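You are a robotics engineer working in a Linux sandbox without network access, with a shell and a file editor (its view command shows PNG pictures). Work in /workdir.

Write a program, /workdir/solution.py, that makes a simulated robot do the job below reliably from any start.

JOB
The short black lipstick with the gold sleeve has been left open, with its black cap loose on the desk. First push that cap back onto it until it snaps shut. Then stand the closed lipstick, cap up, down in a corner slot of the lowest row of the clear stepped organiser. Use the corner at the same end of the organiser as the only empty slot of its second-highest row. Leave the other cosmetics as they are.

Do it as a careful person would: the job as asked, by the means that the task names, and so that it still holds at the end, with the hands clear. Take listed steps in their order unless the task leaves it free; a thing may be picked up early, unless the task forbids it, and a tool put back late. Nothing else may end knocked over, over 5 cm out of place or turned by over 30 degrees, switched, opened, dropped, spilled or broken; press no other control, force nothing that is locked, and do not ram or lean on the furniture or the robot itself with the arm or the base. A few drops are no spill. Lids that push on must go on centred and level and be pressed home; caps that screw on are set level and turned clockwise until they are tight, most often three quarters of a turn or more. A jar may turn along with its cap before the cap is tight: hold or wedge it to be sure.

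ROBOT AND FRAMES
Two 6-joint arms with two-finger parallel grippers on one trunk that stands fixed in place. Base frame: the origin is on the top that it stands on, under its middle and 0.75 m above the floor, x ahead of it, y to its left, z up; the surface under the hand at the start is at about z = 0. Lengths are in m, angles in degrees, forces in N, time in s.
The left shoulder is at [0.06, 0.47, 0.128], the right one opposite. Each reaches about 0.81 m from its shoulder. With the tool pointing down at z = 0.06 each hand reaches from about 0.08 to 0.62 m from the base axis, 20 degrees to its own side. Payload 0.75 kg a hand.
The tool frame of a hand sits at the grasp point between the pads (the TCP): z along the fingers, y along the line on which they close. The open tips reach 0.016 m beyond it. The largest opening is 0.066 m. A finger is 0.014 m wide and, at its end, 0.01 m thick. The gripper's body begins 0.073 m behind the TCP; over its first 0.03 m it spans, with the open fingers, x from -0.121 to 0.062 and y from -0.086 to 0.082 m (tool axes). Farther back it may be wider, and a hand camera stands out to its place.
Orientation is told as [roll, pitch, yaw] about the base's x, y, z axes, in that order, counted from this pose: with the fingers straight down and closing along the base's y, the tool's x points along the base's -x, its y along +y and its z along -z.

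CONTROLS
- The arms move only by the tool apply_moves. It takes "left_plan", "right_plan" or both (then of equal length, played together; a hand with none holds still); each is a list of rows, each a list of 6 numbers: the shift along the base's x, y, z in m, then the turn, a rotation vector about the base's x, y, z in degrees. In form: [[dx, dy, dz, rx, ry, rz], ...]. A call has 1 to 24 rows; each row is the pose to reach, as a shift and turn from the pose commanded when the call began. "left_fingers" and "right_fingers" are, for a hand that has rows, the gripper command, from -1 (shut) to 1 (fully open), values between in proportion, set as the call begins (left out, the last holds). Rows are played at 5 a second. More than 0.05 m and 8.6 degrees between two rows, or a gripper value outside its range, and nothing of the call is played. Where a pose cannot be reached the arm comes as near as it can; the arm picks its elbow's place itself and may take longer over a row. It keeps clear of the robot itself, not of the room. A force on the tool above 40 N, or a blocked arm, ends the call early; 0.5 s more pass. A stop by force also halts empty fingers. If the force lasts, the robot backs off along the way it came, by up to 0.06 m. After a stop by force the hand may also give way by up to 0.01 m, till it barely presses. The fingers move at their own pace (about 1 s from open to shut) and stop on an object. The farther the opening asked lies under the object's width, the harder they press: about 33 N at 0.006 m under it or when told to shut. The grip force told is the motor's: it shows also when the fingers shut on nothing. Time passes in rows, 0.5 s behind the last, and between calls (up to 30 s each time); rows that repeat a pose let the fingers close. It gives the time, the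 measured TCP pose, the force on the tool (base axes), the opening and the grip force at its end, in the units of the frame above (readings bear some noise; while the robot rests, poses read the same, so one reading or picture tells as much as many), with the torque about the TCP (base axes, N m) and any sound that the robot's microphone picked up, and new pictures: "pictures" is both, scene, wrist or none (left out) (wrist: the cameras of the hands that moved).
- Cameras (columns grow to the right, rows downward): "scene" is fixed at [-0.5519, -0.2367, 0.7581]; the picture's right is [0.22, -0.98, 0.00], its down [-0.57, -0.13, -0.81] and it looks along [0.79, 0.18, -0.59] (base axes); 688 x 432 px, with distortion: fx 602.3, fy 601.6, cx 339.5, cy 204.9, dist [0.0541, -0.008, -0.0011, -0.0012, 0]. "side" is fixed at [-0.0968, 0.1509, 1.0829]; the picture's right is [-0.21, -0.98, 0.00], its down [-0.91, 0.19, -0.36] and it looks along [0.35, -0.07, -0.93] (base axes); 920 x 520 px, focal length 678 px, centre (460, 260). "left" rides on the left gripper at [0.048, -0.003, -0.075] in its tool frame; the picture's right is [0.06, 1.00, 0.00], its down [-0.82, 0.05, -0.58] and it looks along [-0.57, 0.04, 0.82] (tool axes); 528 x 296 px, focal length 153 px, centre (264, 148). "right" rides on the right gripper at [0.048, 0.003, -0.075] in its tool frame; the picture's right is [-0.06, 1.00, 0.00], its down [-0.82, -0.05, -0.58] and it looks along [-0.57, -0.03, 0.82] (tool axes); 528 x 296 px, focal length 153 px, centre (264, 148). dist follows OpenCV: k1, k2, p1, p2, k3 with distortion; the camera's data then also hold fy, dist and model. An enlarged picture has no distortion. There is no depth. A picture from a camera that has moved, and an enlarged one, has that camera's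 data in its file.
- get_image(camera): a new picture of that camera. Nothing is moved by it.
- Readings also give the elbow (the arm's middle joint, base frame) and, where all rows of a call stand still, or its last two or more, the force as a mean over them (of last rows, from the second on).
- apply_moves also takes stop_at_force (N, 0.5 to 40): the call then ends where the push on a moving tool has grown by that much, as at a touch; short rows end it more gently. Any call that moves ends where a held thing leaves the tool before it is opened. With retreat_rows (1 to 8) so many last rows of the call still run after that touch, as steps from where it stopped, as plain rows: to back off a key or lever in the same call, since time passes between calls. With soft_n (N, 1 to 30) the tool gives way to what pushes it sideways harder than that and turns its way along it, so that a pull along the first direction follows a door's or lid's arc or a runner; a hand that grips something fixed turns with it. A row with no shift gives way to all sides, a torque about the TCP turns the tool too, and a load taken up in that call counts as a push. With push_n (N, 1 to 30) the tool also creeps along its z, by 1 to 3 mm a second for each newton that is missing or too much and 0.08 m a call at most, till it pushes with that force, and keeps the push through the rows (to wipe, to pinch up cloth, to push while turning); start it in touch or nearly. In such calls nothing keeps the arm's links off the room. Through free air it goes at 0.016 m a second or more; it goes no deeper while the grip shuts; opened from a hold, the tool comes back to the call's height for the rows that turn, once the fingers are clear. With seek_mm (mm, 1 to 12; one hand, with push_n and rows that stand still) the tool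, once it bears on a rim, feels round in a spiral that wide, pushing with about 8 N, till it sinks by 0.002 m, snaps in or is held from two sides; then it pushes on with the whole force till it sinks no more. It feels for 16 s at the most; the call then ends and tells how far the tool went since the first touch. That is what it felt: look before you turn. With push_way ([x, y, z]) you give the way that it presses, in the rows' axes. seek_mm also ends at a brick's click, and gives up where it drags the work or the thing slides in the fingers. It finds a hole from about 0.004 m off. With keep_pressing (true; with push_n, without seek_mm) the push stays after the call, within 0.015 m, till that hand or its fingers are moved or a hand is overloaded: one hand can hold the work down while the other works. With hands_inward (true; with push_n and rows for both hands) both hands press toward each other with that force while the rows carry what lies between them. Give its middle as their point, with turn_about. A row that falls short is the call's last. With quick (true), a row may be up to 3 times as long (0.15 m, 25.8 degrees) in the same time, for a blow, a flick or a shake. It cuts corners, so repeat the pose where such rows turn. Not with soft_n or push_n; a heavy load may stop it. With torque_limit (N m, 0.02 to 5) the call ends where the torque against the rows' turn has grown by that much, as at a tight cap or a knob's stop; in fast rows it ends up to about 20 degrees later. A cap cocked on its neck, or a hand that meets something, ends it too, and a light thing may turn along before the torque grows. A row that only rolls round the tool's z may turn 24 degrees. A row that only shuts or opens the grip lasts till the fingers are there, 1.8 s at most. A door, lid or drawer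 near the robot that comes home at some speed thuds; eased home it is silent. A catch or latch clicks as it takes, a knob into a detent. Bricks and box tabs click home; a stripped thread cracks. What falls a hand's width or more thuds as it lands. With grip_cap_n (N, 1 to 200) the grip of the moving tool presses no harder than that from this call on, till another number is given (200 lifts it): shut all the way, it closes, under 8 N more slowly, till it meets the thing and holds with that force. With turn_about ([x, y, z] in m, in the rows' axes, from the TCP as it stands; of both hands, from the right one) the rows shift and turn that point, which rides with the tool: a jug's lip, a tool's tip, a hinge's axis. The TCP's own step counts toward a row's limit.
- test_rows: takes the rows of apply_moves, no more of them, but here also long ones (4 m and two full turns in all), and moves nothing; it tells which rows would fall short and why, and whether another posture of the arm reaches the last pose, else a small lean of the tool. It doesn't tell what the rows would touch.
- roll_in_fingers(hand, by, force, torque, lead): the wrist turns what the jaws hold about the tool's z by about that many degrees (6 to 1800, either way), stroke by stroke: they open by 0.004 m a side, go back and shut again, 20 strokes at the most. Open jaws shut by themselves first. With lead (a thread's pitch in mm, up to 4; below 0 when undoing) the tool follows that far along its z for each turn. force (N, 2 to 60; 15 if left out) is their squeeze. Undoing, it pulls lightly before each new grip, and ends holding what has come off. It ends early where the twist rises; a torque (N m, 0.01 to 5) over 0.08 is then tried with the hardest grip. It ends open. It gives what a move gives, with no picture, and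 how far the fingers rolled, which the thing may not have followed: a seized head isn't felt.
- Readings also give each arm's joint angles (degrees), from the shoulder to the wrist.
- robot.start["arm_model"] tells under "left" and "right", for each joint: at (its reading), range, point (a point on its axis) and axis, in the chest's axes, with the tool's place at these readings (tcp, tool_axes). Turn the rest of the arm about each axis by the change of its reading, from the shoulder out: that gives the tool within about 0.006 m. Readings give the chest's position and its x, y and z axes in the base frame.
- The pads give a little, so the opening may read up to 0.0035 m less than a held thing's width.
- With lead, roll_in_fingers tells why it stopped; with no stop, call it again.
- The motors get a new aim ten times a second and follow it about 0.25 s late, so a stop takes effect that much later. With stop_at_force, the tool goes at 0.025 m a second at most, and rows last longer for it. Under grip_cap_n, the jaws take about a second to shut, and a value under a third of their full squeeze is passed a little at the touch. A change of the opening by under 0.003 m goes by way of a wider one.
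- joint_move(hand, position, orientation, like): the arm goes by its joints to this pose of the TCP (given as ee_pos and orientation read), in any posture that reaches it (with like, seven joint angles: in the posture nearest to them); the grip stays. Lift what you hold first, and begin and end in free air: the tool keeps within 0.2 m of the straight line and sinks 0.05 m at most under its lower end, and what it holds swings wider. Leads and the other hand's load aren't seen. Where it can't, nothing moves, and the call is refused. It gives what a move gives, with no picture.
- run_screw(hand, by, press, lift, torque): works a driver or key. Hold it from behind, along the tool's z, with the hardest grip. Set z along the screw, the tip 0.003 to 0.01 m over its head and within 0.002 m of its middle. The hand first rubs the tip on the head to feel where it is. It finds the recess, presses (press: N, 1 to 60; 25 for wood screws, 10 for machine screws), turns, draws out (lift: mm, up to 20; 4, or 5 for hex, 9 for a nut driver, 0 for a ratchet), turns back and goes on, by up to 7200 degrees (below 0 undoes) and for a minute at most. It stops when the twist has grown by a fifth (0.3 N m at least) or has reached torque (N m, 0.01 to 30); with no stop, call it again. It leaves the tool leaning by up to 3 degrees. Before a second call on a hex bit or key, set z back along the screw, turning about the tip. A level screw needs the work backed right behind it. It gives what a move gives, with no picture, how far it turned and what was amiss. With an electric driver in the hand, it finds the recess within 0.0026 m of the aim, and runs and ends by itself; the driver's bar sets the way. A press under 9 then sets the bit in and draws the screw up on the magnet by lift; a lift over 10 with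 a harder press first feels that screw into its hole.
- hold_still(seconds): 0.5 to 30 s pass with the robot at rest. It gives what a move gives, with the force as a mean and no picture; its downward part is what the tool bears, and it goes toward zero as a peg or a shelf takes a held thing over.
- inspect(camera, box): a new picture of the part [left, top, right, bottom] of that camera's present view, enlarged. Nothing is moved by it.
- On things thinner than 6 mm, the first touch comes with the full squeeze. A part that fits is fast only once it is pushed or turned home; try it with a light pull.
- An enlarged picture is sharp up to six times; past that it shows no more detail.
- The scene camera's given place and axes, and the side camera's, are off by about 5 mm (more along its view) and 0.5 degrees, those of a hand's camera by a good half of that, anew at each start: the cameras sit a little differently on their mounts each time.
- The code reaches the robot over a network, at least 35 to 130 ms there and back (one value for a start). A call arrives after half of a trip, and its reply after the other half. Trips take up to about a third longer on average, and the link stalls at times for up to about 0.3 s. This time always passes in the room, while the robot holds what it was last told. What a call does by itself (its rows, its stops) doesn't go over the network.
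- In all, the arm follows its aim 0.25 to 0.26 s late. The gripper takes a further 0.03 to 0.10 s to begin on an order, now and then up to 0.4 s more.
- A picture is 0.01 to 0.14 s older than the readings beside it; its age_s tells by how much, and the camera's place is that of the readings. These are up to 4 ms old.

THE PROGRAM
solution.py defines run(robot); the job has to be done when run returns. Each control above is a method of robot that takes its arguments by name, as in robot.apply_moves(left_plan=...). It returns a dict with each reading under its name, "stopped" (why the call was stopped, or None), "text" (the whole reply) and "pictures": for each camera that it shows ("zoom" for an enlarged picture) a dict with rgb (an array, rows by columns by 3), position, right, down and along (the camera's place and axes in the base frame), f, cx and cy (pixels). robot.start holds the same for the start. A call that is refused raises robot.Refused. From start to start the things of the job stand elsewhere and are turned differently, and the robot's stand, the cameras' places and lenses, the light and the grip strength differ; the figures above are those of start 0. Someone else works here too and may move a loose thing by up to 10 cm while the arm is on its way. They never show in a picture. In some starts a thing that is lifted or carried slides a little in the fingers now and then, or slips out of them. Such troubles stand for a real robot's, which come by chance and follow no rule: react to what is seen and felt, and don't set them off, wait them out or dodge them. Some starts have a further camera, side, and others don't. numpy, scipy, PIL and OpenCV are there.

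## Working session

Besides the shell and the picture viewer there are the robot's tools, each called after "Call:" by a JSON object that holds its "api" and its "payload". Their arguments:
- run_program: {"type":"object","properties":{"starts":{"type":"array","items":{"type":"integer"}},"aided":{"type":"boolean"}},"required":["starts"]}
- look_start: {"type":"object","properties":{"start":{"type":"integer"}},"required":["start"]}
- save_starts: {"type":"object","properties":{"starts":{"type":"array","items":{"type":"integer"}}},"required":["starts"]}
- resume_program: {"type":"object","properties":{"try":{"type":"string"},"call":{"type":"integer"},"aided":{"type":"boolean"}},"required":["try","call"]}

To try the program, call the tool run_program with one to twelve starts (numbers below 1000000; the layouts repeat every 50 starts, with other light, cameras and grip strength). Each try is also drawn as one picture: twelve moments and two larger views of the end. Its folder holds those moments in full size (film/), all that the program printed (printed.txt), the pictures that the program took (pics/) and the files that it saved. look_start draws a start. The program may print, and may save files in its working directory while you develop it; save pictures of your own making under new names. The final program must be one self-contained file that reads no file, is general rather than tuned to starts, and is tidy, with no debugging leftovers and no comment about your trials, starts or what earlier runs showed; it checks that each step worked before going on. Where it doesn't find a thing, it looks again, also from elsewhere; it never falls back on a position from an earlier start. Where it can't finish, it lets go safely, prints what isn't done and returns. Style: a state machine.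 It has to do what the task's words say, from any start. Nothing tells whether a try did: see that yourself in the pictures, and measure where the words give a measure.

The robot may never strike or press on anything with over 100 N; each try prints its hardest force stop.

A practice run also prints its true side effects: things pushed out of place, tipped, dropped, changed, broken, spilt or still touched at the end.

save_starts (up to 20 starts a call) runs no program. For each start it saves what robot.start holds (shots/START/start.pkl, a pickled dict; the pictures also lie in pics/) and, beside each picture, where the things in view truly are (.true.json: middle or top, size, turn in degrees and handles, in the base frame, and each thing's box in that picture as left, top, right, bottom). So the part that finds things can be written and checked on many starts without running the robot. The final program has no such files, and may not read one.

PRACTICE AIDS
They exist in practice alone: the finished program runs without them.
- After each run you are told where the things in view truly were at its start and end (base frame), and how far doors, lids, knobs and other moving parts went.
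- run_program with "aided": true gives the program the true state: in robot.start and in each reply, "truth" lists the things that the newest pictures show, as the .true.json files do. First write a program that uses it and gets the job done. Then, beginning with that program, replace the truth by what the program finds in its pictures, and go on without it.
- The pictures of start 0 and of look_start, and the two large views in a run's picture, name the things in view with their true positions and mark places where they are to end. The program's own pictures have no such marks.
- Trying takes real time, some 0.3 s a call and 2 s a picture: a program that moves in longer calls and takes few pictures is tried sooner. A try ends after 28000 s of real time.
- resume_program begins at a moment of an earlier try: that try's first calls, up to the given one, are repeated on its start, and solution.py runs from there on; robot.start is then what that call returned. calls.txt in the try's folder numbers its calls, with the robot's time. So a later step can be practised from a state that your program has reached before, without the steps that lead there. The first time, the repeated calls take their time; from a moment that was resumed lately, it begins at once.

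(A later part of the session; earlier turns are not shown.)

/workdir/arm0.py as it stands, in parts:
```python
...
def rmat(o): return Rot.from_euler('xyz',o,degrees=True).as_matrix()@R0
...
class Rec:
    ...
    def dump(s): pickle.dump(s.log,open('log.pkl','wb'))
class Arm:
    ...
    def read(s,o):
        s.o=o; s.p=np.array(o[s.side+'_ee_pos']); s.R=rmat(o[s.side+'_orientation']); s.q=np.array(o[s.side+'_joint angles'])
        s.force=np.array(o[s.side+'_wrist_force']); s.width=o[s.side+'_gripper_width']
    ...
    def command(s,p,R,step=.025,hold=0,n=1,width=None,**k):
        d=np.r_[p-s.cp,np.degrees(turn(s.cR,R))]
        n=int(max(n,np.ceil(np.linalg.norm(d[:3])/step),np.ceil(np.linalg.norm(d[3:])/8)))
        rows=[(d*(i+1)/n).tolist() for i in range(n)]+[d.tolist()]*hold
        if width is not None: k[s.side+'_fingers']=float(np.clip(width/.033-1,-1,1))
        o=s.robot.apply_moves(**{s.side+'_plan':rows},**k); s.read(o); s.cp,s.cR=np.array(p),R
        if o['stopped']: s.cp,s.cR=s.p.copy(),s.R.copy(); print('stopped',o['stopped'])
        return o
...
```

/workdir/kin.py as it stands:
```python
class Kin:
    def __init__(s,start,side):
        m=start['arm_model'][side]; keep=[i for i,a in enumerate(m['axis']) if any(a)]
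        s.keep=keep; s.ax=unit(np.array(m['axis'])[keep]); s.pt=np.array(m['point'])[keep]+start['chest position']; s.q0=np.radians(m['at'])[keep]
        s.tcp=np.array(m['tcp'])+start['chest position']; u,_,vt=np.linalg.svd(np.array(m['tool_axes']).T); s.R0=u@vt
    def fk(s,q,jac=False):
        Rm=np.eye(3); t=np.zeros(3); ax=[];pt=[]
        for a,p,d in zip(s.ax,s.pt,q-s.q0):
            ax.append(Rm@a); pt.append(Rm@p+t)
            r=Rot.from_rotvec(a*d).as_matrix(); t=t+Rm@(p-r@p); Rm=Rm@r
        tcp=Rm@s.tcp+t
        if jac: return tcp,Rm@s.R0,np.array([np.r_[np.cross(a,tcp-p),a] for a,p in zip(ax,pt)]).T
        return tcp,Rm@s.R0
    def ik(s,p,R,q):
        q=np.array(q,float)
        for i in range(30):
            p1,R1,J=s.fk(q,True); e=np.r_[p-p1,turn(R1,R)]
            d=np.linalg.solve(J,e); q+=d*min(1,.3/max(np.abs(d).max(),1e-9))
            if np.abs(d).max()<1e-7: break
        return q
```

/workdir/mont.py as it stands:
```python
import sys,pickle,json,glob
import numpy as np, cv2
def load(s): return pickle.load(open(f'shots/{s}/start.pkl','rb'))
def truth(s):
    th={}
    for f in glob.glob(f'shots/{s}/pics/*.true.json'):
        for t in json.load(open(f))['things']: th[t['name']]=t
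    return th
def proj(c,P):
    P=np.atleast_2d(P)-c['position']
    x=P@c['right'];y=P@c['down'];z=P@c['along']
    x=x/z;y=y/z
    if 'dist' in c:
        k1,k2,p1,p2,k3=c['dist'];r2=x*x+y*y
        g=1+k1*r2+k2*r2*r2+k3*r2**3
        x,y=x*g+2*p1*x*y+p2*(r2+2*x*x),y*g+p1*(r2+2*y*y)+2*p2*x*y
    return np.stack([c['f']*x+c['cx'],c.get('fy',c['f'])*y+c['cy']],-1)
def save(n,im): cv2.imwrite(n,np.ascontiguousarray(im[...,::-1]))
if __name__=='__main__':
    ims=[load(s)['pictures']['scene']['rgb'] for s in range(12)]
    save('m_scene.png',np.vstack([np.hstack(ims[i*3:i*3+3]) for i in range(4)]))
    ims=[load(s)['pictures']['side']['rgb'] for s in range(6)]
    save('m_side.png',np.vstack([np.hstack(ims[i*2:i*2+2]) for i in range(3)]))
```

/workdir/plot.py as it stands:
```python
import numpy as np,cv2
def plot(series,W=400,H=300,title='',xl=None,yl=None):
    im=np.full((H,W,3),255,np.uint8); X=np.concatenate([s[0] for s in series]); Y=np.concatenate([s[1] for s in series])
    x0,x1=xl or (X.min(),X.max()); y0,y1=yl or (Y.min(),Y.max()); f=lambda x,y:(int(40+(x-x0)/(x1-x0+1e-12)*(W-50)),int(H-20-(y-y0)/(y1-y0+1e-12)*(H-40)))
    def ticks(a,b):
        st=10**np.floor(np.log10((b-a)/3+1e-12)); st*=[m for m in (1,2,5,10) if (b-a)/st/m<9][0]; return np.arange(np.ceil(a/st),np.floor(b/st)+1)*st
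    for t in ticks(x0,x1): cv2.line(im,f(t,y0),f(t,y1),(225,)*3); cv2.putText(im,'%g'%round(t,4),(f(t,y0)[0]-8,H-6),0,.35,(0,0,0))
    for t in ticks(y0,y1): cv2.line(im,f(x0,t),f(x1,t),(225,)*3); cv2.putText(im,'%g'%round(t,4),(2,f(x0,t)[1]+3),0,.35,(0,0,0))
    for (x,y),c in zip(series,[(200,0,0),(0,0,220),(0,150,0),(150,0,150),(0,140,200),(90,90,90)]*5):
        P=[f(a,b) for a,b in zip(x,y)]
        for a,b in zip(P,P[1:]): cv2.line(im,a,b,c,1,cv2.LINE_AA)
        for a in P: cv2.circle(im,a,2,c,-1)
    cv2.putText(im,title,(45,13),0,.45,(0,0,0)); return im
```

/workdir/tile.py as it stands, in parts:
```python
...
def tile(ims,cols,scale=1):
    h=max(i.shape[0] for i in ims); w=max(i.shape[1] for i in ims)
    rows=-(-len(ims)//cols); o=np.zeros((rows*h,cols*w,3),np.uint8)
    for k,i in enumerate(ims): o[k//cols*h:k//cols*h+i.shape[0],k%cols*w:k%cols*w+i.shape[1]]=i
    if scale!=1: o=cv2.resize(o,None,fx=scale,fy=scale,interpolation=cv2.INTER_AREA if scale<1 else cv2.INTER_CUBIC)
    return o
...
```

View /workdir/t.png

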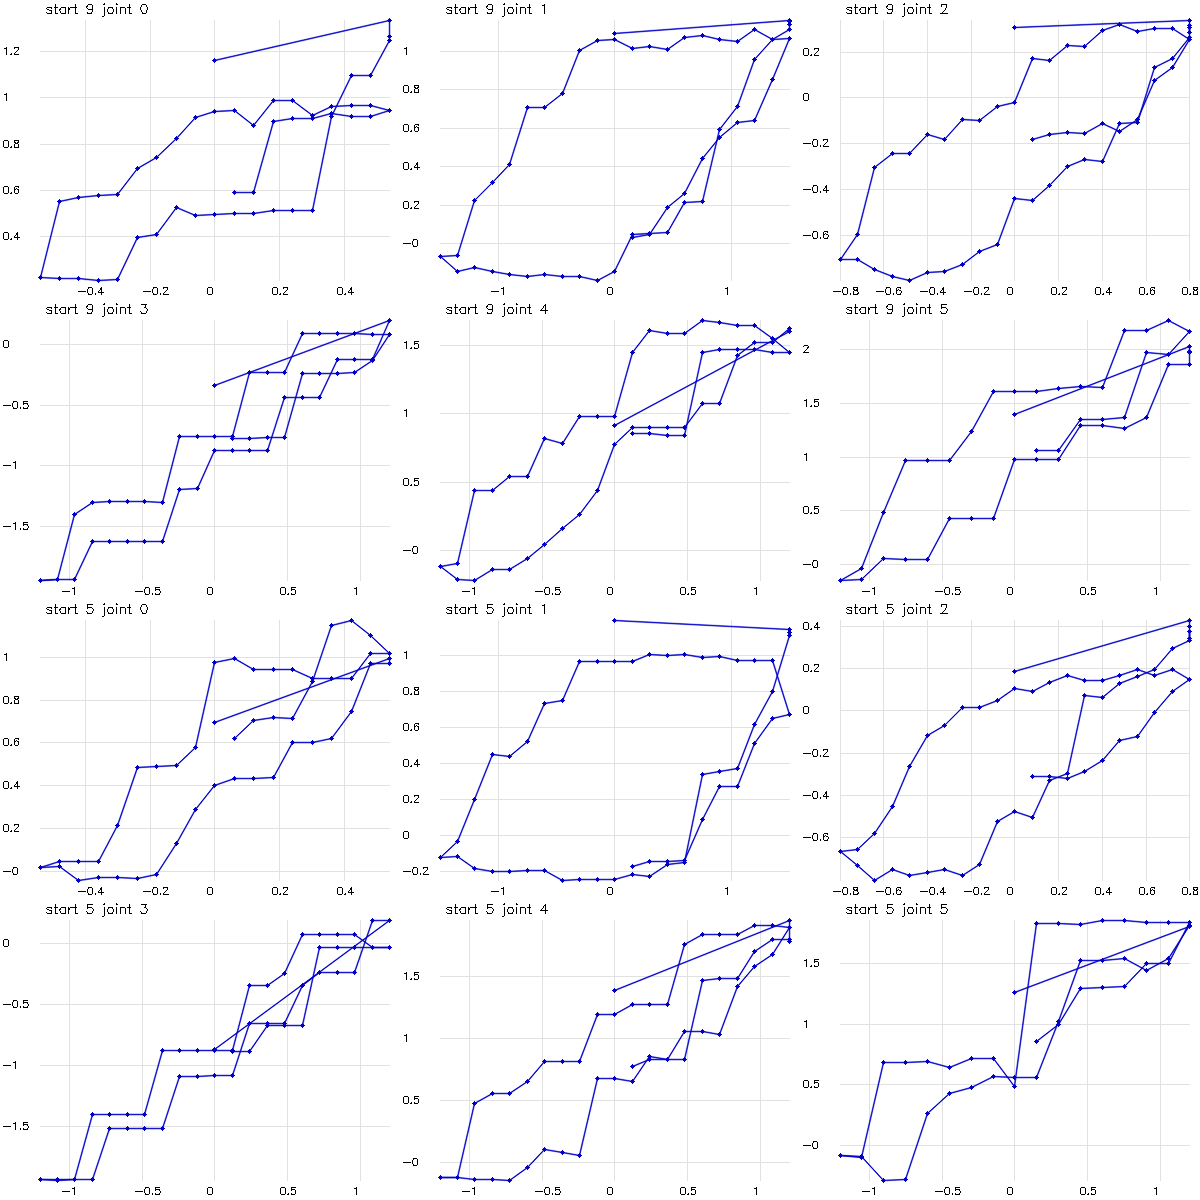

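```bash
cd /workdir; cat > k2.py <<'EOF'
exec(open('v0.py').read()); exec(open('arm0.py').read()); exec(open('kin.py').read())
from plot import plot; from tile import tile
from mont import load
np.set_printoptions(precision=2,suppress=True,linewidth=200)
K=Kin(load(9),'right')
o=pickle.load(open('runs/011_start9/id.pkl','rb')); q0=o[-1][2]
for x in o[:52]+o[155:200]:
    p,R,J=K.fk(x[3],True); print(x[0],round(x[1],1),np.degrees(x[2]-q0)[x[0][1]].round(2),'q',np.degrees(x[3]-q0),'p',x[4]*1000,'F',x[5],'tau',(J[:3].T@x[5])[:3])
EOF
python k2.py
```

```text
('st', 0) 5.8 0.06 q [ 0.59 -0.22 -0.57 -0.75  1.07  0.64] p [ 136.4 -200.6  133.9] F [-0.5 -1.9  3.3] tau [-0.01 -0.94 -0.34]
('st', 0) 6.7 0.12 q [ 0.59 -0.27 -0.48 -0.75  1.03  0.65] p [ 136.3 -200.9  133.7] F [-1.3 -2.4  4.1] tau [ 0.17 -1.16 -0.36]
('st', 0) 7.5 0.18 q [ 0.9  -0.15 -0.51 -0.75  1.05  0.95] p [ 134.9 -200.4  133.3] F [ 1.3 -2.   4.9] tau [-0.5  -1.38 -0.9 ]
('st', 0) 8.4 0.24 q [ 0.91 -0.16 -0.46 -0.75  1.01  0.97] p [ 134.8 -200.5  133.1] F [ 0.  -2.9  4. ] tau [-0.22 -1.13 -0.28]
('st', 0) 9.3 0.3 q [ 0.91 -0.16 -0.45 -0.75  0.99  0.97] p [ 134.8 -200.5  133. ] F [ 1.6 -2.5  4.1] tau [-0.62 -1.16 -0.55]
('st', 0) 10.1 0.36 q [ 0.93 -0.15 -0.43 -0.75  0.97  0.99] p [ 134.7 -200.5  132.9] F [-0.5 -1.9  3.6] tau [-0.01 -1.02 -0.42]
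('st', 0) 11.0 0.42 q [ 0.92 -0.16 -0.34 -0.75  0.89  0.98] p [ 134.7 -200.7  132.5] F [-1.3 -4.4  1.4] tau [ 0.02 -0.41  0.99]
('st', 0) 11.8 0.48 q [ 0.92 -0.16 -0.33 -0.75  0.87  0.98] p [ 134.7 -200.7  132.4] F [-0.5 -4.3  2.8] tau [-0.19 -0.8   0.51]
('st', 0) 12.7 0.54 q [ 0.95 -0.12 -0.35 -0.65  0.85  0.67] p [ 134.3 -200.4  132.3] F [-0.8 -1.9  3. ] tau [ 0.07 -0.85 -0.23]
('st', 0) 13.6 0.48 q [ 0.96 -0.11 -0.33 -0.65  0.83  0.69] p [ 134.2 -200.4  132.2] F [-0.9 -1.7  3.6] tau [ 0.12 -1.01 -0.44]
('st', 0) 14.4 0.42 q [ 0.96 -0.11 -0.32 -0.65  0.81  0.69] p [ 134.2 -200.4  132.1] F [-0.2 -2.1  2.6] tau [-0.1  -0.74 -0.1 ]
('st', 0) 15.3 0.36 q [ 0.96 -0.12 -0.28 -0.65  0.79  0.48] p [ 134.2 -200.5  132. ] F [-1.1 -0.8  1.7] tau [ 0.24 -0.48 -0.16]
('st', 0) 16.1 0.3 q [ 0.92 -0.09 -0.31 -0.65  0.79  0.85] p [ 134.4 -200.4  132. ] F [1.5 2.1 4.4] tau [-0.25 -1.22 -1.96]
('st', 0) 17.0 0.24 q [ 0.99 -0.07 -0.29 -0.65  0.75  1.01] p [ 134.1 -200.3  131.8] F [2.1 1.8 3.2] tau [-0.43 -0.89 -1.59]
('st', 0) 17.9 0.18 q [ 0.99 -0.07 -0.28 -0.65  0.73  1.01] p [ 134.1 -200.3  131.7] F [-0.9  0.3  3.3] tau [ 0.26 -0.92 -0.94]
('st', 0) 18.8 0.12 q [ 0.88 -0.07 -0.25 -0.65  0.71  0.9 ] p [ 134.6 -200.5  131.6] F [0.4 3.3 4.4] tau [ 0.14 -1.22 -2.23]
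('st', 0) 19.7 0.06 q [ 0.95 -0.08 -0.22 -0.75  0.69  1.  ] p [ 134.6 -200.6  131.5] F [-0.2  2.3  4.5] tau [ 0.23 -1.25 -1.92]
('st', 0) 20.5 0.0 q [ 0.94 -0.09 -0.19 -0.75  0.67  1.1 ] p [ 134.6 -200.7  131.4] F [0.3 2.3 2.8] tau [ 0.09 -0.77 -1.48]
('st', 0) 21.4 -0.06 q [ 0.91 -0.11 -0.19 -0.75  0.69  1.07] p [ 134.7 -200.8  131.5] F [1.1 3.  2.6] tau [-0.07 -0.72 -1.69]
('st', 0) 22.2 -0.12 q [ 0.83 -0.12 -0.16 -0.75  0.67  0.98] p [ 135.1 -201.   131.4] F [0.2 3.1 1.6] tau [ 0.18 -0.44 -1.37]
('st', 0) 23.1 -0.18 q [ 0.74 -0.04 -0.2  -0.76  0.72  0.9 ] p [ 135.5 -201.1  131.2] F [0.  2.9 2.1] tau [ 0.22 -0.58 -1.44]
('st', 0) 24.0 -0.24 q [ 0.7  -0.04 -0.18 -0.75  0.71  1.06] p [ 135.7 -201.2  131.1] F [-0.8 -0.6  2. ] tau [ 0.17 -0.56 -0.32]
('st', 0) 24.8 -0.3 q [ 0.58 -0.08 -0.16 -0.75  0.73  1.04] p [ 136.2 -201.5  131.2] F [-0.1  1.7  0.8] tau [ 0.16 -0.22 -0.71]
('st', 0) 25.7 -0.36 q [ 0.58 -0.1  -0.14 -0.75  0.73  1.04] p [ 136.2 -201.6  131.2] F [-0.4  2.6  2.5] tau [ 0.31 -0.69 -1.43]
('st', 0) 26.6 -0.42 q [ 0.57 -0.11 -0.11 -0.75  0.71  1.13] p [ 136.2 -201.7  131.1] F [-2.4  0.6  1.7] tau [ 0.69 -0.47 -0.46]
('st', 0) 27.4 -0.48 q [ 0.55 -0.09 -0.11 -0.75  0.69  1.11] p [ 136.3 -201.7  131. ] F [-0.9 -0.5  2.1] tau [ 0.2  -0.59 -0.37]
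('st', 0) 28.3 -0.54 q [ 0.22 -0.04 -0.14 -0.75  0.66  0.98] p [ 137.9 -201.9  130.9] F [-0.4  1.5  1.4] tau [ 0.22 -0.39 -0.8 ]
('st', 0) 29.2 -0.48 q [ 0.22 -0.05 -0.11 -0.75  0.64  0.98] p [ 137.9 -202.   130.8] F [0.3 1.8 2.9] tau [ 0.06 -0.8  -1.36]
('st', 0) 30.0 -0.42 q [ 0.22 -0.05 -0.11 -0.75  0.64  0.98] p [ 137.9 -202.   130.8] F [0.4 1.1 2. ] tau [-0.02 -0.56 -0.91]
('st', 0) 31.0 -0.36 q [ 0.21 -0.06 -0.07 -0.76  0.62  0.97] p [ 137.9 -202.1  130.7] F [1.  0.9 1.6] tau [-0.2  -0.44 -0.79]
('st', 0) 31.9 -0.3 q [ 0.21 -0.06 -0.06 -0.76  0.6   0.97] p [ 137.9 -202.1  130.6] F [0.7 2.  1.2] tau [-0.03 -0.33 -0.98]
('st', 0) 32.7 -0.24 q [ 0.4  -0.1   0.   -0.86  0.58  1.1 ] p [ 137.3 -202.2  130.5] F [1.1 0.6 2.1] tau [-0.25 -0.58 -0.85]
('st', 0) 33.6 -0.18 q [ 0.41 -0.12  0.04 -0.86  0.56  1.11] p [ 137.2 -202.3  130.4] F [ 0.2 -0.6  1.5] tau [-0.1  -0.42 -0.26]
('st', 0) 34.5 -0.12 q [ 0.53 -0.09 -0.   -0.86  0.58  1.22] p [ 136.7 -202.   130.5] F [0.5 0.1 1.9] tau [-0.13 -0.53 -0.6 ]
('st', 0) 35.3 -0.06 q [ 0.49 -0.1   0.02 -0.65  0.56  0.62] p [ 136.2 -201.9  130.4] F [-2.  -5.3 -1.8] tau [0.13 0.49 2.22]
('st', 0) 36.2 0.0 q [ 0.5  -0.08 -0.01 -0.65  0.58  0.62] p [ 136.2 -201.8  130.5] F [-1.8 -4.7 -1.9] tau [0.12 0.52 2.05]
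('st', 0) 37.0 0.06 q [ 0.5  -0.07 -0.05 -0.65  0.6   0.63] p [ 136.2 -201.7  130.6] F [-0.8 -4.2 -1.4] tau [-0.11  0.38  1.68]
('st', 0) 37.9 0.12 q [ 0.5  -0.07 -0.04 -0.65  0.6   0.53] p [ 136.2 -201.7  130.6] F [-1.3 -3.3 -0.8] tau [0.1  0.21 1.29]
('st', 0) 38.8 0.18 q [ 0.51 -0.02 -0.05 -0.65  0.56  0.54] p [ 136.2 -201.5  130.4] F [ 0.5 -3.8 -0.2] tau [-0.42  0.05  1.13]
('st', 0) 39.6 0.24 q [ 0.51  0.04 -0.12 -0.66  0.66  0.54] p [ 136.2 -201.5  130.4] F [ 0.  -3.5 -0.4] tau [-0.27  0.1   1.14]
('st', 0) 40.5 0.3 q [ 0.51  0.04 -0.12 -0.66  0.66  0.54] p [ 136.2 -201.5  130.4] F [-0.6 -3.7 -0.8] tau [-0.12  0.21  1.35]
('st', 0) 41.5 0.36 q [ 0.92  0.04 -0.16 -0.65  0.71  0.95] p [ 134.3 -200.9  130.6] F [ 0.3 -3.6  0.6] tau [-0.35 -0.18  0.86]
('st', 0) 42.4 0.42 q [ 1.1   0.04 -0.15 -0.76  0.7   1.16] p [ 133.8 -200.8  130.6] F [ 0.5 -0.8  1.5] tau [-0.19 -0.42 -0.22]
('st', 0) 43.3 0.48 q [ 1.1   0.04 -0.14 -0.76  0.68  1.16] p [ 133.8 -200.8  130.5] F [ 0.2 -1.5  1. ] tau [-0.16 -0.28  0.15]
('st', 0) 44.1 0.54 q [ 1.25  0.05 -0.13 -0.76  0.66  1.01] p [ 133.1 -200.6  130.4] F [ 0.3 -0.5  0.4] tau [-0.12 -0.11  0.01]
('hold', 0) 45.0 0.54 q [ 1.25  0.05 -0.13 -0.76  0.66  1.01] p [ 133.1 -200.6  130.4] F [ 1.2 -0.5  0.9] tau [-0.36 -0.25 -0.2 ]
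('hold', 0) 45.8 0.54 q [ 1.25  0.06 -0.11 -0.76  0.64  1.01] p [ 133.1 -200.6  130.3] F [ 1.4 -1.4  1.1] tau [-0.48 -0.31 -0.  ]
('hold', 0) 46.7 0.54 q [ 1.27  0.05 -0.11 -0.76  0.64  1.03] p [ 133.  -200.6  130.3] F [ 0.4 -1.   0.8] tau [-0.18 -0.23  0.04]
('hold', 0) 47.5 0.54 q [ 1.34  0.05 -0.11 -0.86  0.64  1.14] p [ 133.  -200.6  130.3] F [ 0.5 -1.   1. ] tau [-0.21 -0.28 -0.02]
('back', 0) 48.4 0.0 q [ 1.16  0.02 -0.12 -0.86  0.68  1.26] p [ 133.8 -200.9  130.5] F [-2.1 -3.  -1. ] tau [0.34 0.27 1.32]
('st', 1) 49.2 0.15 q [ 0.75  0.03 -0.13 -0.76  0.68  0.82] p [ 135.4 -201.3  130.5] F [-2.  -4.2 -0.8] tau [0.22 0.21 1.61]
('st', 1) 50.1 0.3 q [ 0.76  0.05 -0.14 -0.76  0.68  0.82] p [ 135.4 -201.2  130.5] F [-1.  -0.5  2. ] tau [ 0.23 -0.56 -0.33]
('hold', 2) 139.5 0.8 q [ 0.95  0.43  0.32 -0.98  0.74  1.5 ] p [ 134.5 -203.7  126.4] F [2.5 4.9 1.9] tau [-0.3  -0.53 -2.18]
('hold', 2) 140.4 0.8 q [ 0.95  0.49  0.29 -0.98  0.81  1.4 ] p [ 134.5 -203.8  126.3] F [3.  4.4 0.8] tau [-0.47 -0.23 -1.77]
('hold', 2) 141.2 0.8 q [ 0.96  0.47  0.31 -0.98  0.81  1.42] p [ 134.4 -203.9  126.3] F [1.8 3.6 0.2] tau [-0.21 -0.06 -1.27]
('hold', 2) 142.1 0.8 q [ 0.96  0.45  0.34 -0.98  0.79  1.41] p [ 134.4 -204.   126.2] F [1.  3.8 1. ] tau [ 0.02 -0.28 -1.48]
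('back', 2) 142.9 0.0 q [ 0.72  0.4   0.31 -0.77  0.78  1.1 ] p [ 134.9 -203.9  126.6] F [-2.5 -5.  -6.7] tau [0.29 1.86 3.53]
('st', 3) 143.8 0.12 q [ 0.72  0.44  0.21 -0.77  0.84  1.1 ] p [ 135.  -203.6  126.9] F [-2.4 -5.  -4.9] tau [0.26 1.36 3.02]
('st', 3) 144.7 0.24 q [ 0.72  0.48  0.02 -0.77  0.88  1.1 ] p [ 135.2 -202.8  127.6] F [-1.5 -7.9 -5.2] tau [-0.19  1.45  3.89]
('st', 3) 145.6 0.36 q [ 0.73  0.44  0.03 -0.77  0.83  1.1 ] p [ 135.2 -202.6  127.8] F [-0.9 -3.1 -2.7] tau [0.01 0.75 1.73]
('st', 3) 146.4 0.48 q [ 0.91  0.49 -0.01 -0.77  0.81  1.29] p [ 134.4 -202.1  127.7] F [-0.1 -4.4 -5.4] tau [-0.3  1.5  2.8]
('st', 3) 147.3 0.6 q [ 0.69  0.44 -0.01 -0.24  0.76  0.78] p [ 133.8 -201.8  127.9] F [-0.5  0.1 -1.9] tau [0.14 0.53 0.54]
('st', 3) 148.2 0.72 q [ 0.71  0.47 -0.06 -0.24  0.78  0.79] p [ 133.8 -201.6  128. ] F [-0.1 -0.6 -1.8] tau [-0.02  0.5   0.68]
('st', 3) 149.0 0.84 q [ 0.71  0.48 -0.09 -0.24  0.8   0.8 ] p [ 133.8 -201.5  128.1] F [-0.2 -1.5 -2. ] tau [-0.06  0.56  1.01]
('st', 3) 149.9 0.96 q [ 0.77  0.41 -0.04 -0.24  0.72  0.86] p [ 133.5 -201.4  128.2] F [ 1.9  1.  -2.1] tau [-0.44  0.58  0.13]
('st', 3) 150.7 1.08 q [ 0.74  0.39 -0.06 -0.13  0.76  0.79] p [ 133.3 -201.4  128.4] F [ 0.  -2.1 -3.9] tau [-0.15  1.09  1.7 ]
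('st', 3) 151.6 1.2 q [ 0.74  0.42 -0.1   0.08  0.89  0.91] p [ 132.6 -201.4  128.5] F [-2.  -5.  -4.6] tau [0.17 1.28 2.91]
('st', 3) 152.5 1.08 q [ 0.75  0.44 -0.17  0.08  0.93  0.92] p [ 132.6 -201.2  128.7] F [-2.1 -4.1 -4.6] tau [0.27 1.28 2.65]
('st', 3) 153.3 0.96 q [ 0.75  0.39 -0.13  0.09  0.85  0.92] p [ 132.6 -201.1  128.8] F [ 0.7  0.6 -0.6] tau [-0.14  0.17 -0.07]
('st', 3) 154.2 0.84 q [ 0.75  0.39 -0.13  0.09  0.85  0.92] p [ 132.6 -201.1  128.8] F [-0.4  0.9 -0.1] tau [ 0.17  0.03 -0.21]
('st', 3) 155.1 0.72 q [ 0.71  0.39 -0.16  0.08  0.87  0.88] p [ 132.8 -201.1  128.9] F [-1.1 -0.9 -1. ] tau [0.23 0.28 0.63]
('st', 3) 155.9 0.6 q [ 0.71  0.38 -0.17  0.08  0.89  0.88] p [ 132.8 -201.1  129. ] F [-1.6 -0.9 -1.7] tau [0.36 0.47 0.86]
('st', 3) 156.8 0.48 q [ 0.75  0.43 -0.22 -0.23  0.79  1.03] p [ 133.8 -200.7  129. ] F [0.7 1.5 0.8] tau [-0.08 -0.22 -0.72]
('st', 3) 157.7 0.36 q [ 0.73  0.44 -0.23 -0.23  0.79  1.01] p [ 133.9 -200.7  129. ] F [-0.3  4.1  1.5] tau [ 0.38 -0.42 -1.6 ]
('st', 3) 158.6 0.24 q [ 0.7   0.43 -0.22 -0.23  0.79  0.98] p [ 134.  -200.8  129. ] F [0.3 4.5 1. ] tau [ 0.25 -0.28 -1.63]
('st', 3) 159.4 0.12 q [ 0.83  0.42 -0.21 -0.76  0.78  1.29] p [ 135.1 -201.1  129. ] F [ 0.3  0.3 -2.1] tau [-0.06  0.59  0.47]
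('st', 3) 160.3 0.0 q [ 0.81  0.43 -0.21 -0.76  0.78  1.27] p [ 135.2 -201.1  129. ] F [-1.3 -0.6 -1.3] tau [0.3  0.36 0.64]
('st', 3) 161.1 -0.12 q [ 0.81  0.42 -0.23 -0.76  0.8   1.27] p [ 135.2 -201.1  129.1] F [-0.4 -0.3 -1.3] tau [0.08 0.36 0.48]
('st', 3) 162.0 -0.24 q [ 0.64  0.31 -0.14 -0.76  0.72  1.21] p [ 135.9 -201.5  129.2] F [-0.9 -1.9 -2.3] tau [0.1  0.64 1.27]
('st', 3) 163.0 -0.36 q [ 0.7   0.4  -0.24 -1.3   0.82  1.15] p [ 137.4 -201.7  129.3] F [ 1.6 -0.3 -0.9] tau [-0.45  0.25  0.21]
('st', 3) 163.9 -0.48 q [ 0.7   0.42 -0.26 -1.3   0.82  1.16] p [ 137.4 -201.6  129.3] F [ 1.3 -0.6 -2. ] tau [-0.4   0.56  0.63]
('st', 3) 164.8 -0.6 q [ 0.7   0.35 -0.19 -1.29  0.72  1.16] p [ 137.4 -201.6  129.3] F [ 1.2  0.2 -2.1] tau [-0.31  0.59  0.43]
('st', 3) 165.6 -0.72 q [ 0.7   0.34 -0.21 -1.3   0.74  1.06] p [ 137.4 -201.6  129.4] F [-1.5 -3.7 -2.4] tau [0.12 0.67 1.87]
('st', 3) 166.5 -0.84 q [ 0.66  0.34 -0.23 -1.3   0.76  1.02] p [ 137.6 -201.6  129.5] F [-0.7 -0.8 -1.9] tau [0.13 0.53 0.82]
('st', 3) 167.3 -0.96 q [ 0.74  0.35 -0.26 -1.4   0.78  1.13] p [ 137.6 -201.5  129.6] F [-0.4 -1.  -2.3] tau [0.03 0.64 0.97]
('st', 3) 168.2 -1.08 q [ 0.74  0.33 -0.25 -1.94  0.77  1.01] p [ 139.3 -202.   129.7] F [-0.4 -2.3 -1.5] tau [-0.08  0.42  1.12]
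('st', 3) 169.1 -1.2 q [ 0.72  0.35 -0.27 -1.94  0.77  1.  ] p [ 139.4 -201.9  129.7] F [ 0.  -1.1 -2.3] tau [-0.09  0.64  0.96]
('st', 3) 169.9 -1.08 q [ 0.72  0.35 -0.28 -1.94  0.79  1.  ] p [ 139.4 -201.9  129.8] F [-0.2 -2.2 -1.5] tau [-0.12  0.42  1.08]
('st', 3) 170.8 -0.96 q [ 0.73  0.36 -0.31 -1.94  0.81  1.  ] p [ 139.4 -201.8  129.9] F [ 0.6 -1.6 -2.4] tau [-0.29  0.67  1.09]
('st', 3) 171.6 -0.84 q [ 0.72  0.36 -0.3  -1.62  0.81  0.89] p [ 138.4 -201.6  129.8] F [-0.5  1.   0.8] tau [ 0.21 -0.22 -0.48]
('st', 3) 172.5 -0.72 q [ 0.72  0.36 -0.3  -1.62  0.81  0.89] p [ 138.4 -201.6  129.8] F [-0.9  1.   0.8] tau [ 0.32 -0.22 -0.44]
('st', 3) 173.3 -0.6 q [ 0.72  0.36 -0.28 -1.62  0.78  0.89] p [ 138.4 -201.6  129.7] F [1.8 3.6 2.1] tau [-0.2  -0.58 -1.78]
('st', 3) 174.2 -0.48 q [ 0.74  0.34 -0.26 -1.62  0.78  0.9 ] p [ 138.3 -201.7  129.7] F [0.9 2.7 1.5] tau [-0.03 -0.41 -1.28]
('st', 3) 175.1 -0.36 q [ 0.74  0.35 -0.25 -1.62  0.76  0.9 ] p [ 138.3 -201.7  129.6] F [ 0.  -0.2  1.3] tau [-0.02 -0.36 -0.3 ]
('st', 3) 175.9 -0.24 q [ 0.65  0.37 -0.3  -1.19  0.8   0.77] p [ 137.4 -201.3  129.7] F [-1.2 -0.9 -2.2] tau [0.25 0.61 0.97]
('st', 3) 176.8 -0.12 q [ 0.67  0.37 -0.3  -1.19  0.81  1.08] p [ 137.3 -201.3  129.7] F [ 0.8 -0.2  0.9] tau [-0.23 -0.25 -0.26]
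('st', 3) 177.6 0.0 q [ 0.67  0.41 -0.3  -0.87  0.77  0.98] p [ 136.3 -200.9  129.5] F [-0.1 -0.8 -1.2] tau [-0.03  0.33  0.58]
```

```bash
cd /workdir; cat > e7.py <<'EOF'
def run(robot):
    np.set_printoptions(precision=2,suppress=True,linewidth=200)
    r=Rec(robot); a=Arm(r,'right'); K=Kin(r.start,'right'); out=[]
    try:
        p=np.array([.137,-.2,.13]); R=rmat([0,0,-14])
        a.command(np.array([.2,-.25,.22]),R); a.command(p,R,hold=2,width=0)
        for j,(st,n) in ((1,(.0001,18)),(2,(.00015,18)),(0,(.0001,18)),(5,(.06,15))):
            seq=list(range(1,n+1))+list(range(n-1,-n-1,-1))+list(range(-n+1,1))
            for k in seq:
                d=np.zeros(6); d[j]=k*st
                a.command(p+d[:3],Rot.from_rotvec(d[3:],degrees=True).as_matrix()@R,hold=3); out.append((j,d[j],a.o))
        pickle.dump(out,open('id.pkl','wb')); print(a.o['text'])
    finally:
        pass
EOF
cat v0.py arm0.py kin.py e7.py > solution.py
```

```text
(no output)
```

Call:
{"api": "run_program", "payload": {"starts": [9], "aided": true}}

```text
start 9: the program ran to its end; ended at 408 s after 278 calls; force stops 0; side effects: none; picture: runs/012_start9/film.png
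truly, at the start (base frame, m): black lipstick middle [0.141, -0.153, 0.014], turned 133.0 degrees; front row sixth slot top [0.35, -0.18, 0.003], turned -89.0 degrees; plastic sticker wallet middle [0.353, 0.474, 0.014], turned -72.0 degrees; canister lid middle [0.494, 0.618, 0.108], turned -30.0 degrees; purple exercise book middle [0.33, 0.442, 0.01], turned -85.0 degrees; colourful sticker magazine middle [0.351, 0.415, 0.006], turned -87.0 degrees; lower puzzle magazine middle [0.343, 0.419, 0.002], turned -87.0 degrees; white charger cord middle [0.498, 0.566, 0.039]; white charger plug middle [0.573, 0.494, 0.087], turned -131.0 degrees; lamp head middle [0.55, 0.62, 0.153], turned to -0.1 degrees (shut -15.0, open 50.0); yellow lamb figure middle [0.526, 0.424, 0.026], turned -55.0 degrees; mint pen cap middle [0.566, 0.321, 0.13], turned -59.0 degrees; red and white canister middle [0.494, 0.618, 0.056], turned -30.0 degrees; clear green box lid middle [0.592, 0.434, 0.073], turned to -0.0 degrees (shut 0.0, open 115.0); clear jar lid middle [0.584, 0.497, 0.055], turned -90.0 degrees; sweet tub lid middle [0.451, -0.58, 0.109], turned -128.0 degrees
truly, at the end (base frame, m): black lipstick middle [0.141, -0.153, 0.014], turned 133.0 degrees; front row sixth slot top [0.35, -0.18, 0.003], turned -89.0 degrees; black lipstick sleeve middle [0.141, -0.153, 0.039], turned to -0.0 degrees (shut 0.0, open 300.0); black lipstick bullet middle [0.141, -0.153, 0.038], slid to -0.0 (shut 0.0, open 0.014); black lipstick cap middle [0.13, -0.05, 0.021], turned -90.0 degrees; frosted pink lip gloss wand middle [0.282, -0.159, 0.009], turned -171.0 degrees; frosted pink lip gloss middle [0.279, -0.142, 0.009], turned -171.0 degrees; plastic sticker wallet middle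 [0.353, 0.474, 0.014], turned -72.0 degrees; red and white lipstick cap middle [0.233, -0.067, 0.01], turned 174.0 degrees; canister lid middle [0.494, 0.618, 0.108], turned -30.0 degrees; rose lip gloss wand middle [0.298, -0.148, 0.007], turned -169.0 degrees; purple exercise book middle [0.33, 0.442, 0.01], turned -85.0 degrees; colourful sticker magazine middle [0.351, 0.415, 0.006], turned -87.0 degrees; deep coral capsule lip gloss middle [0.315, -0.233, 0.008], turned -101.0 degrees; rose lip gloss middle [0.293, -0.125, 0.007], turned -169.0 degrees; light coral capsule lip gloss middle [0.319, -0.215, 0.008], turned -101.0 degrees
truly, parts that move: lamp head turns from -15 (shut) to 50 (open) degrees: -0.1 at the start, -0.1 to -0.1 on the way, -0.1 at the end; clear green box lid turns from 0 (shut) to 115 (open) degrees: -0 at the start, -0 to -0 on the way, -0 at the end; black lipstick sleeve turns from 0 (shut) to 300 (open) degrees: -0 at the start, -0 to -0 on the way, -0 at the end; black lipstick bullet slides from 0 (shut) to 14 (open) mm: -0 at the start, -0 to -0 on the way, -0 at the end
time: 407.8
left_ee_pos: [0.396, 0.4705, 0.2044]
left_orientation: [0.2, 0.5, 0.0]
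left_wrist_force: [-0.3, 0.7, 0.1]
left_mean force: [0.32, -0.37, -0.03]
left_moment: [0.03, -0.01, 0.03]
left_gripper_width: 0.066
left_grip_force: 0.0
left_joint angles: [0.0, -3.9, 0.0, 99.1, -0.2, 85.3, 0.0]
left_elbow: [0.0979, 0.4724, 0.4318]
right_ee_pos: [0.1359, -0.2011, 0.1303]
right_orientation: [-0.8, -0.8, -14.3]
right_wrist_force: [0.7, -0.1, 1.8]
right_mean force: [0.28, 0.39, 1.08]
right_moment: [-0.07, 0.08, -0.06]
right_gripper_width: 0.0
right_grip_force: 24.6
right_joint angles: [74.9, -11.1, 0.0, 121.4, -0.9, 70.5, 89.4]
right_elbow: [0.0586, -0.4681, 0.4342]
right joints allow a turn about the tool's z of: [80.0, -260.0]
chest position: [-0.0001, 0.0, 0.1281]
chest axes: [[1.0, 0.0, 0.0], [0.0, 1.0, 0.0], [0.0, 0.0, 1.0]]
```

```bash
cd /workdir; cat > k3.py <<'EOF'
exec(open('v0.py').read()); exec(open('arm0.py').read()); exec(open('kin.py').read())
from plot import plot; from tile import tile
from mont import load
np.set_printoptions(precision=2,suppress=True,linewidth=200)
K=Kin(load(9),'right')
o=pickle.load(open('runs/012_start9/id.pkl','rb')); ims=[]
for j in (1,2,0,5):
    e=[x for x in o if x[0]==j]; t=np.arange(len(e)); c=np.array([x[1] for x in e])*(1000 if j<3 else 1)
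    P=np.array([x[2]['right_ee_pos'] for x in e])*1000; F=np.array([x[2]['right_mean force'] for x in e]); O=np.array([x[2]['right_orientation'] for x in e])
    ims.append(plot([(t,P[:,k]-P[0,k]) for k in range(3)]+[(t,c)],W=560,title=f'pos axis {j}'))
    ims.append(plot([(t,F[:,k]) for k in range(3)]+[(t,c)],W=560,title='force'))
    ims.append(plot([(t,O[:,k]-O[0,k]) for k in range(3)]+[(t,c)],W=560,title='ori'))
cv2.imwrite('t.png',tile(ims,3))
EOF
python k3.py
```

```text
(no output)
```

View /workdir/t.png

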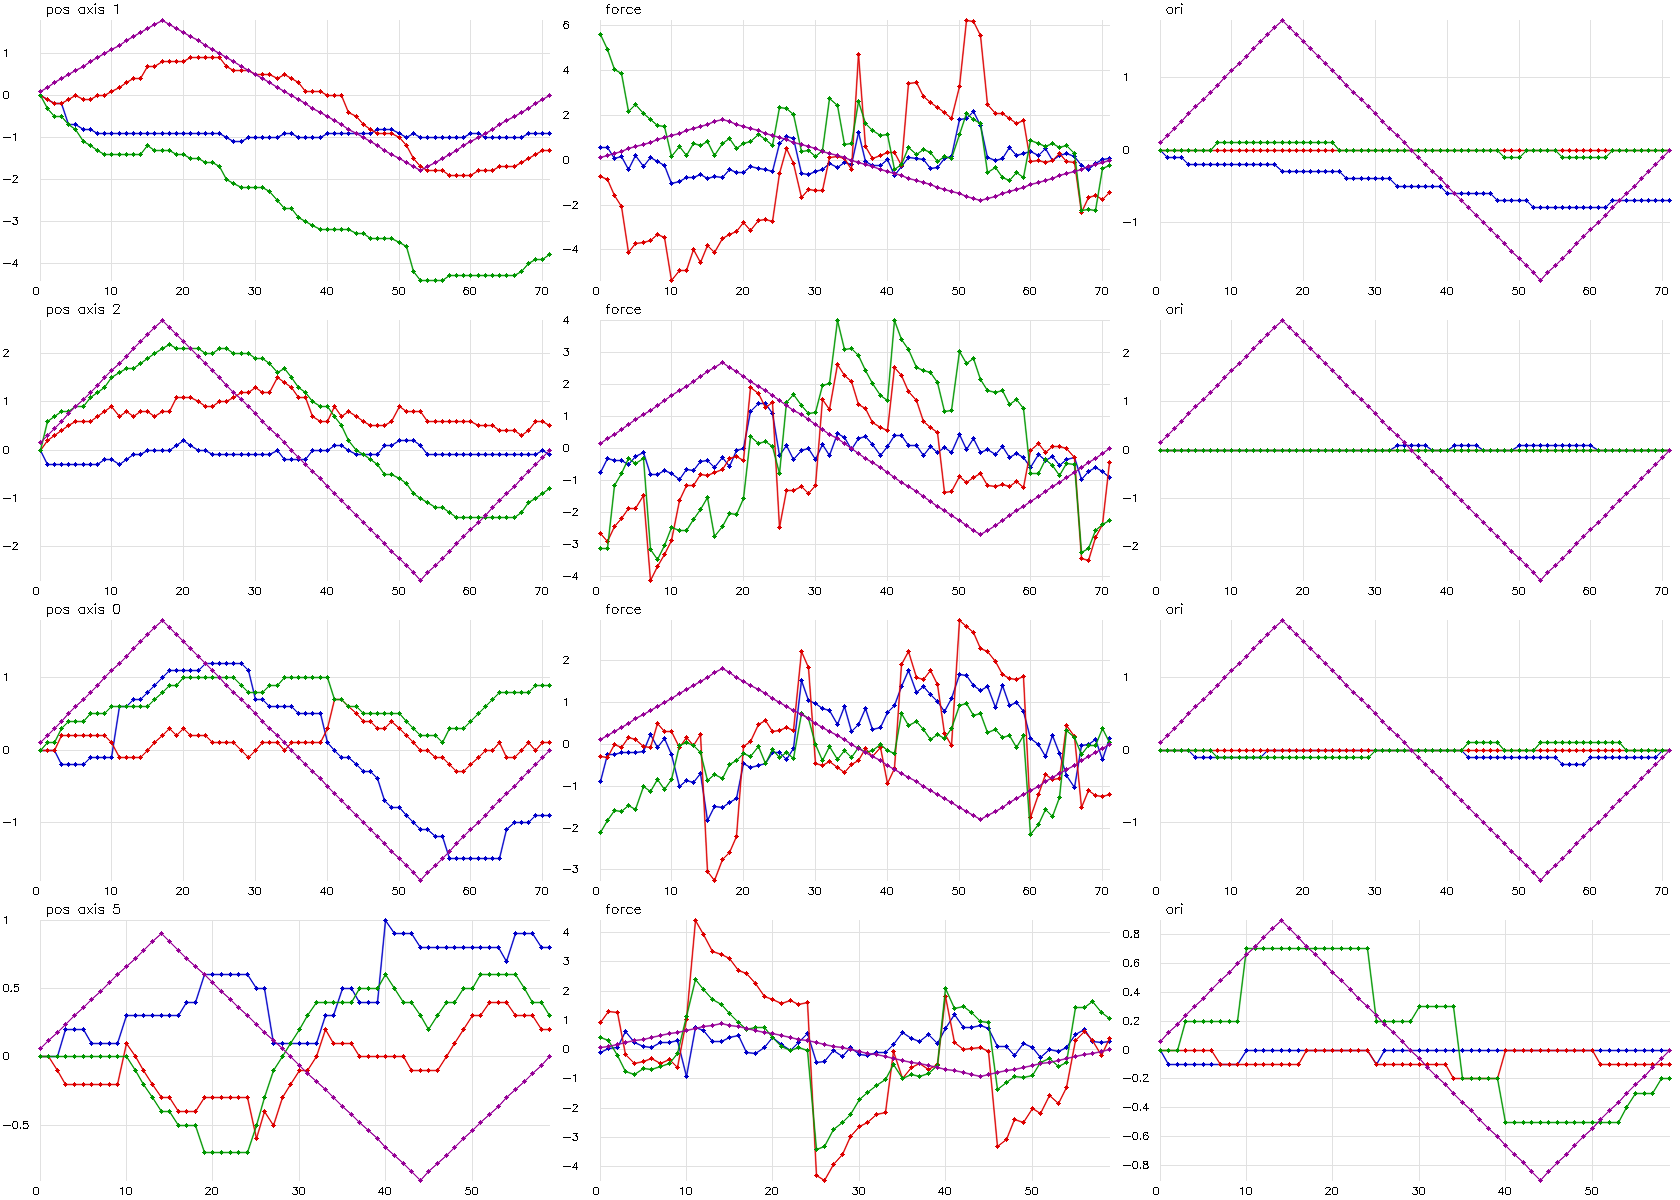

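```bash
cd /workdir; cat > k4.py <<'EOF'
exec(open('v0.py').read()); exec(open('arm0.py').read()); exec(open('kin.py').read())
from plot import plot; from tile import tile
np.set_printoptions(precision=2,suppress=True,linewidth=200)
L=pickle.load(open('runs/007_start9/log.pkl','rb')); K=Kin(L[0][2],'right')
o=L[0][2]; cp=np.array(o['right_ee_pos']); cR=rmat(o['right_orientation']); X=[];T=[];M=[];qp=None
for i,(n,k,o) in enumerate(L[:360]):
    if n!='apply_moves': continue
    d=np.array(k['right_plan'][-1]); cp=cp+d[:3]; cR=Rot.from_rotvec(d[3:],degrees=True).as_matrix()@cR
    q=K.ik(np.array(o['right_ee_pos']),rmat(o['right_orientation']),np.radians(o['right_joint angles'])[K.keep]); qc=K.ik(cp,cR,q)
    J=K.fk(q,True)[2]; tau=J.T@np.r_[o['right_wrist_force'],o['right_moment']]
    if i>24 and o['right_ee_pos'][2]>.095: X.append(np.degrees(qc-q)); T.append(-tau); M.append(np.degrees(q-qp))
    qp=q
X,T,M=map(np.array,(X,T,M)); ims=[]
def sc(x,y,t):
    o=np.argsort(x); return plot([([a],[b]) for a,b in zip(x,y)][:30]+[(x[o],y[o])][:0] if 0 else [(x[o],y[o])],title=t)
for j in range(6):
    c=np.polyfit(X[:,j],T[:,j],1); print(j,c,np.std(T[:,j]-np.polyval(c,X[:,j])),np.std(X[:,j]),np.std(T[:,j]))
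    ims.append(sc(X[:,j],T[:,j],f'j{j} torque vs cmd-q'))
for j in range(6): ims.append(sc(M[:,j],T[:,j],f'j{j} torque vs moved'))
for j in range(6): ims.append(sc(M[:,j],X[:,j],f'j{j} cmd-q vs moved'))
cv2.imwrite('t.png',tile(ims,3,.9))
EOF
python k4.py
```

```text
0 [1.05 0.54] 0.27074055773012456 0.13384807842540833 0.30499450786847704
1 [ 0.93 -0.07] 1.1099830349768964 0.5719790710734534 1.2313944918934518
2 [7.04 0.87] 1.2573294568310864 0.35100049967827796 2.771621190745949
3 [ 0.05 -0.07] 0.1550723316602666 0.09027081889322297 0.15513500697834628
4 [-0.87 -0.16] 1.3152969867365774 0.11744239150525175 1.3192651129905846
5 [0.03 0.03] 0.039000943388367286 0.15236181447671865 0.039353100339063814
```

View /workdir/t.png

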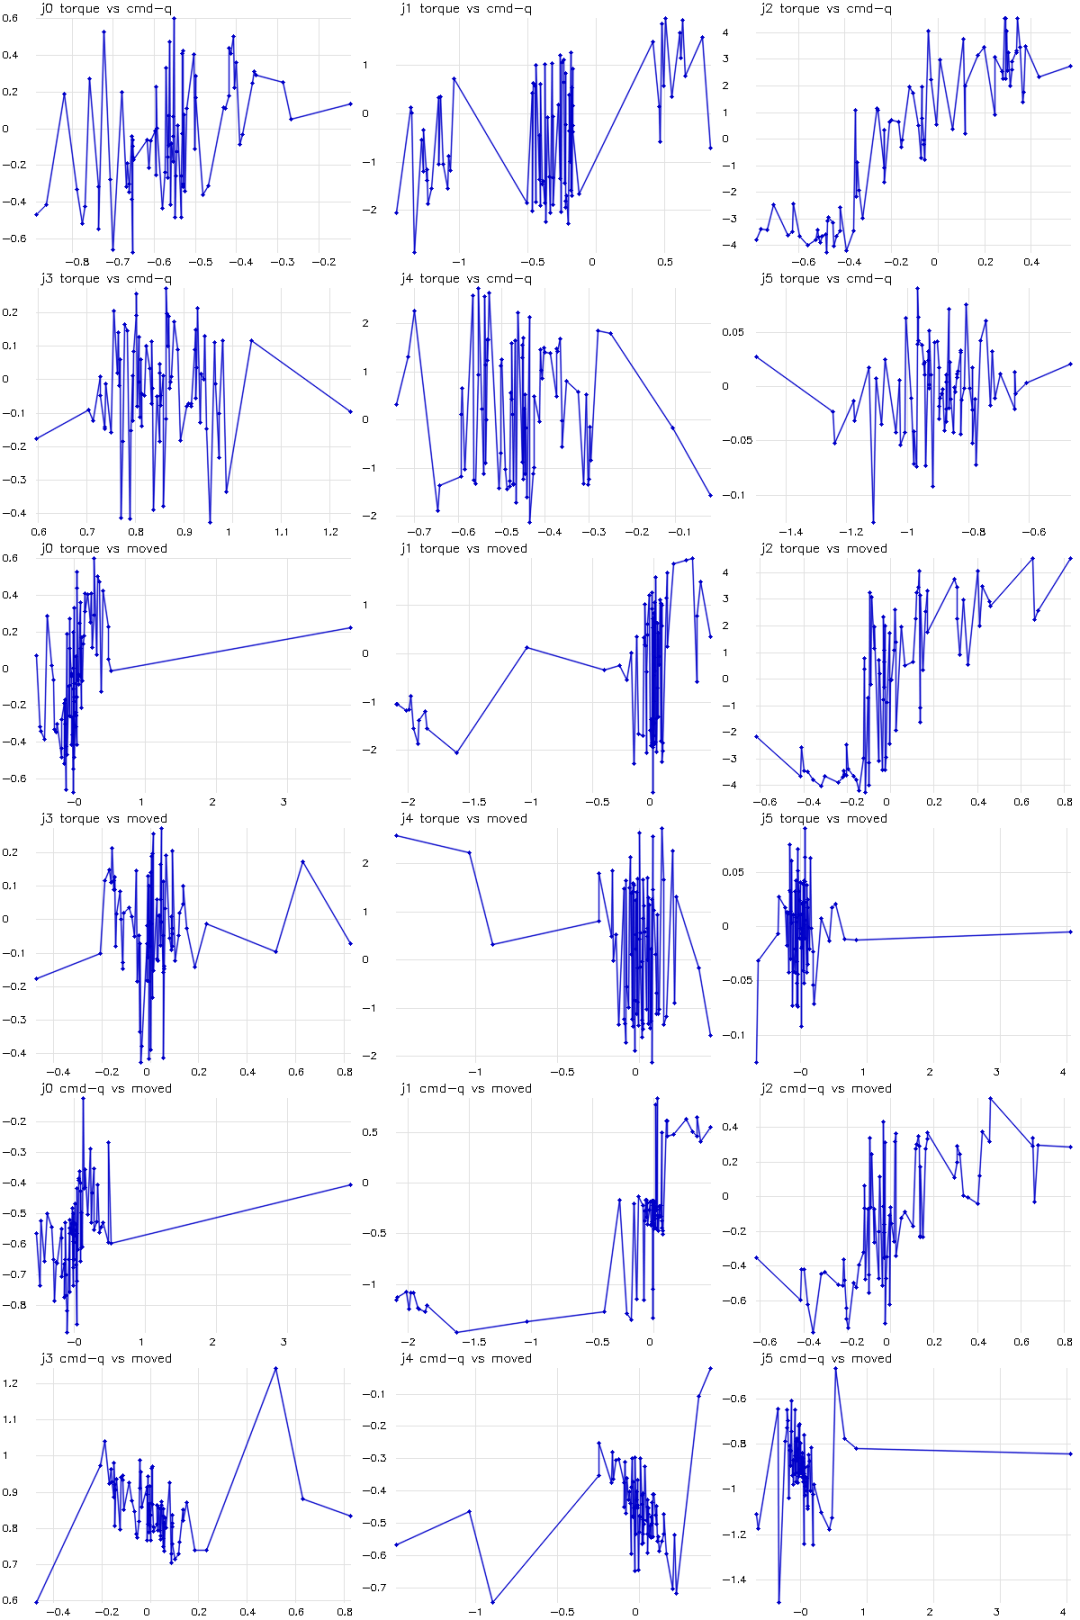

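```bash
cd /workdir; cat >> k4.py <<'EOF'
o=L[0][2]; cp=np.array(o['right_ee_pos']); cR=rmat(o['right_orientation']); X=[];T=[];Fs=[]
for i,(n,k,o) in enumerate(L[:360]):
    if n!='apply_moves': continue
    d=np.array(k['right_plan'][-1]); cp=cp+d[:3]; cR=Rot.from_rotvec(d[3:],degrees=True).as_matrix()@cR
    q=K.ik(np.array(o['right_ee_pos']),rmat(o['right_orientation']),np.radians(o['right_joint angles'])[K.keep]); qc=K.ik(cp,cR,q)
    p,R,J=K.fk(q,True); F=np.array(o.get('right_mean force',o['right_wrist_force'])); tau=J.T@np.r_[F,np.cross(-.2*R[:,2],F)]
    if i>24 and o['right_ee_pos'][2]>.095: X.append(np.degrees(qc-q)); T.append(-tau); Fs.append(F)
X,T,Fs=map(np.array,(X,T,Fs)); ims=[]
for j in range(3):
    A=np.c_[X[:,:3],np.ones(len(X))]; c=np.linalg.lstsq(A,T[:,j],rcond=None)[0]; print(j,c,np.std(T[:,j]-A@c)); ims.append(sc(X[:,j],T[:,j],f'j{j}'))
    A=np.c_[Fs,np.ones(len(X))]; c=np.linalg.lstsq(A,X[:,j],rcond=None)[0]; print('   X from F',c.round(3).tolist(),np.std(X[:,j]-A@c))
cv2.imwrite('t.png',tile(ims,3))
EOF
python k4.py | tail -6
```

```text
0 [ 1.07 -0.    0.25  0.58] 0.24207754931093423
   X from F [0.079, -0.022, -0.003, -0.55] 0.11340098254005263
1 [ 0.68  2.1  -0.01  0.5 ] 0.352820198356338
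   X from F [-0.046, -0.066, 0.143, -0.088] 0.16540521791779914
2 [-0.39  0.33  4.    0.15] 0.7683913642185124
   X from F [0.022, 0.026, 0.04, -0.099] 0.16817861766408196
```

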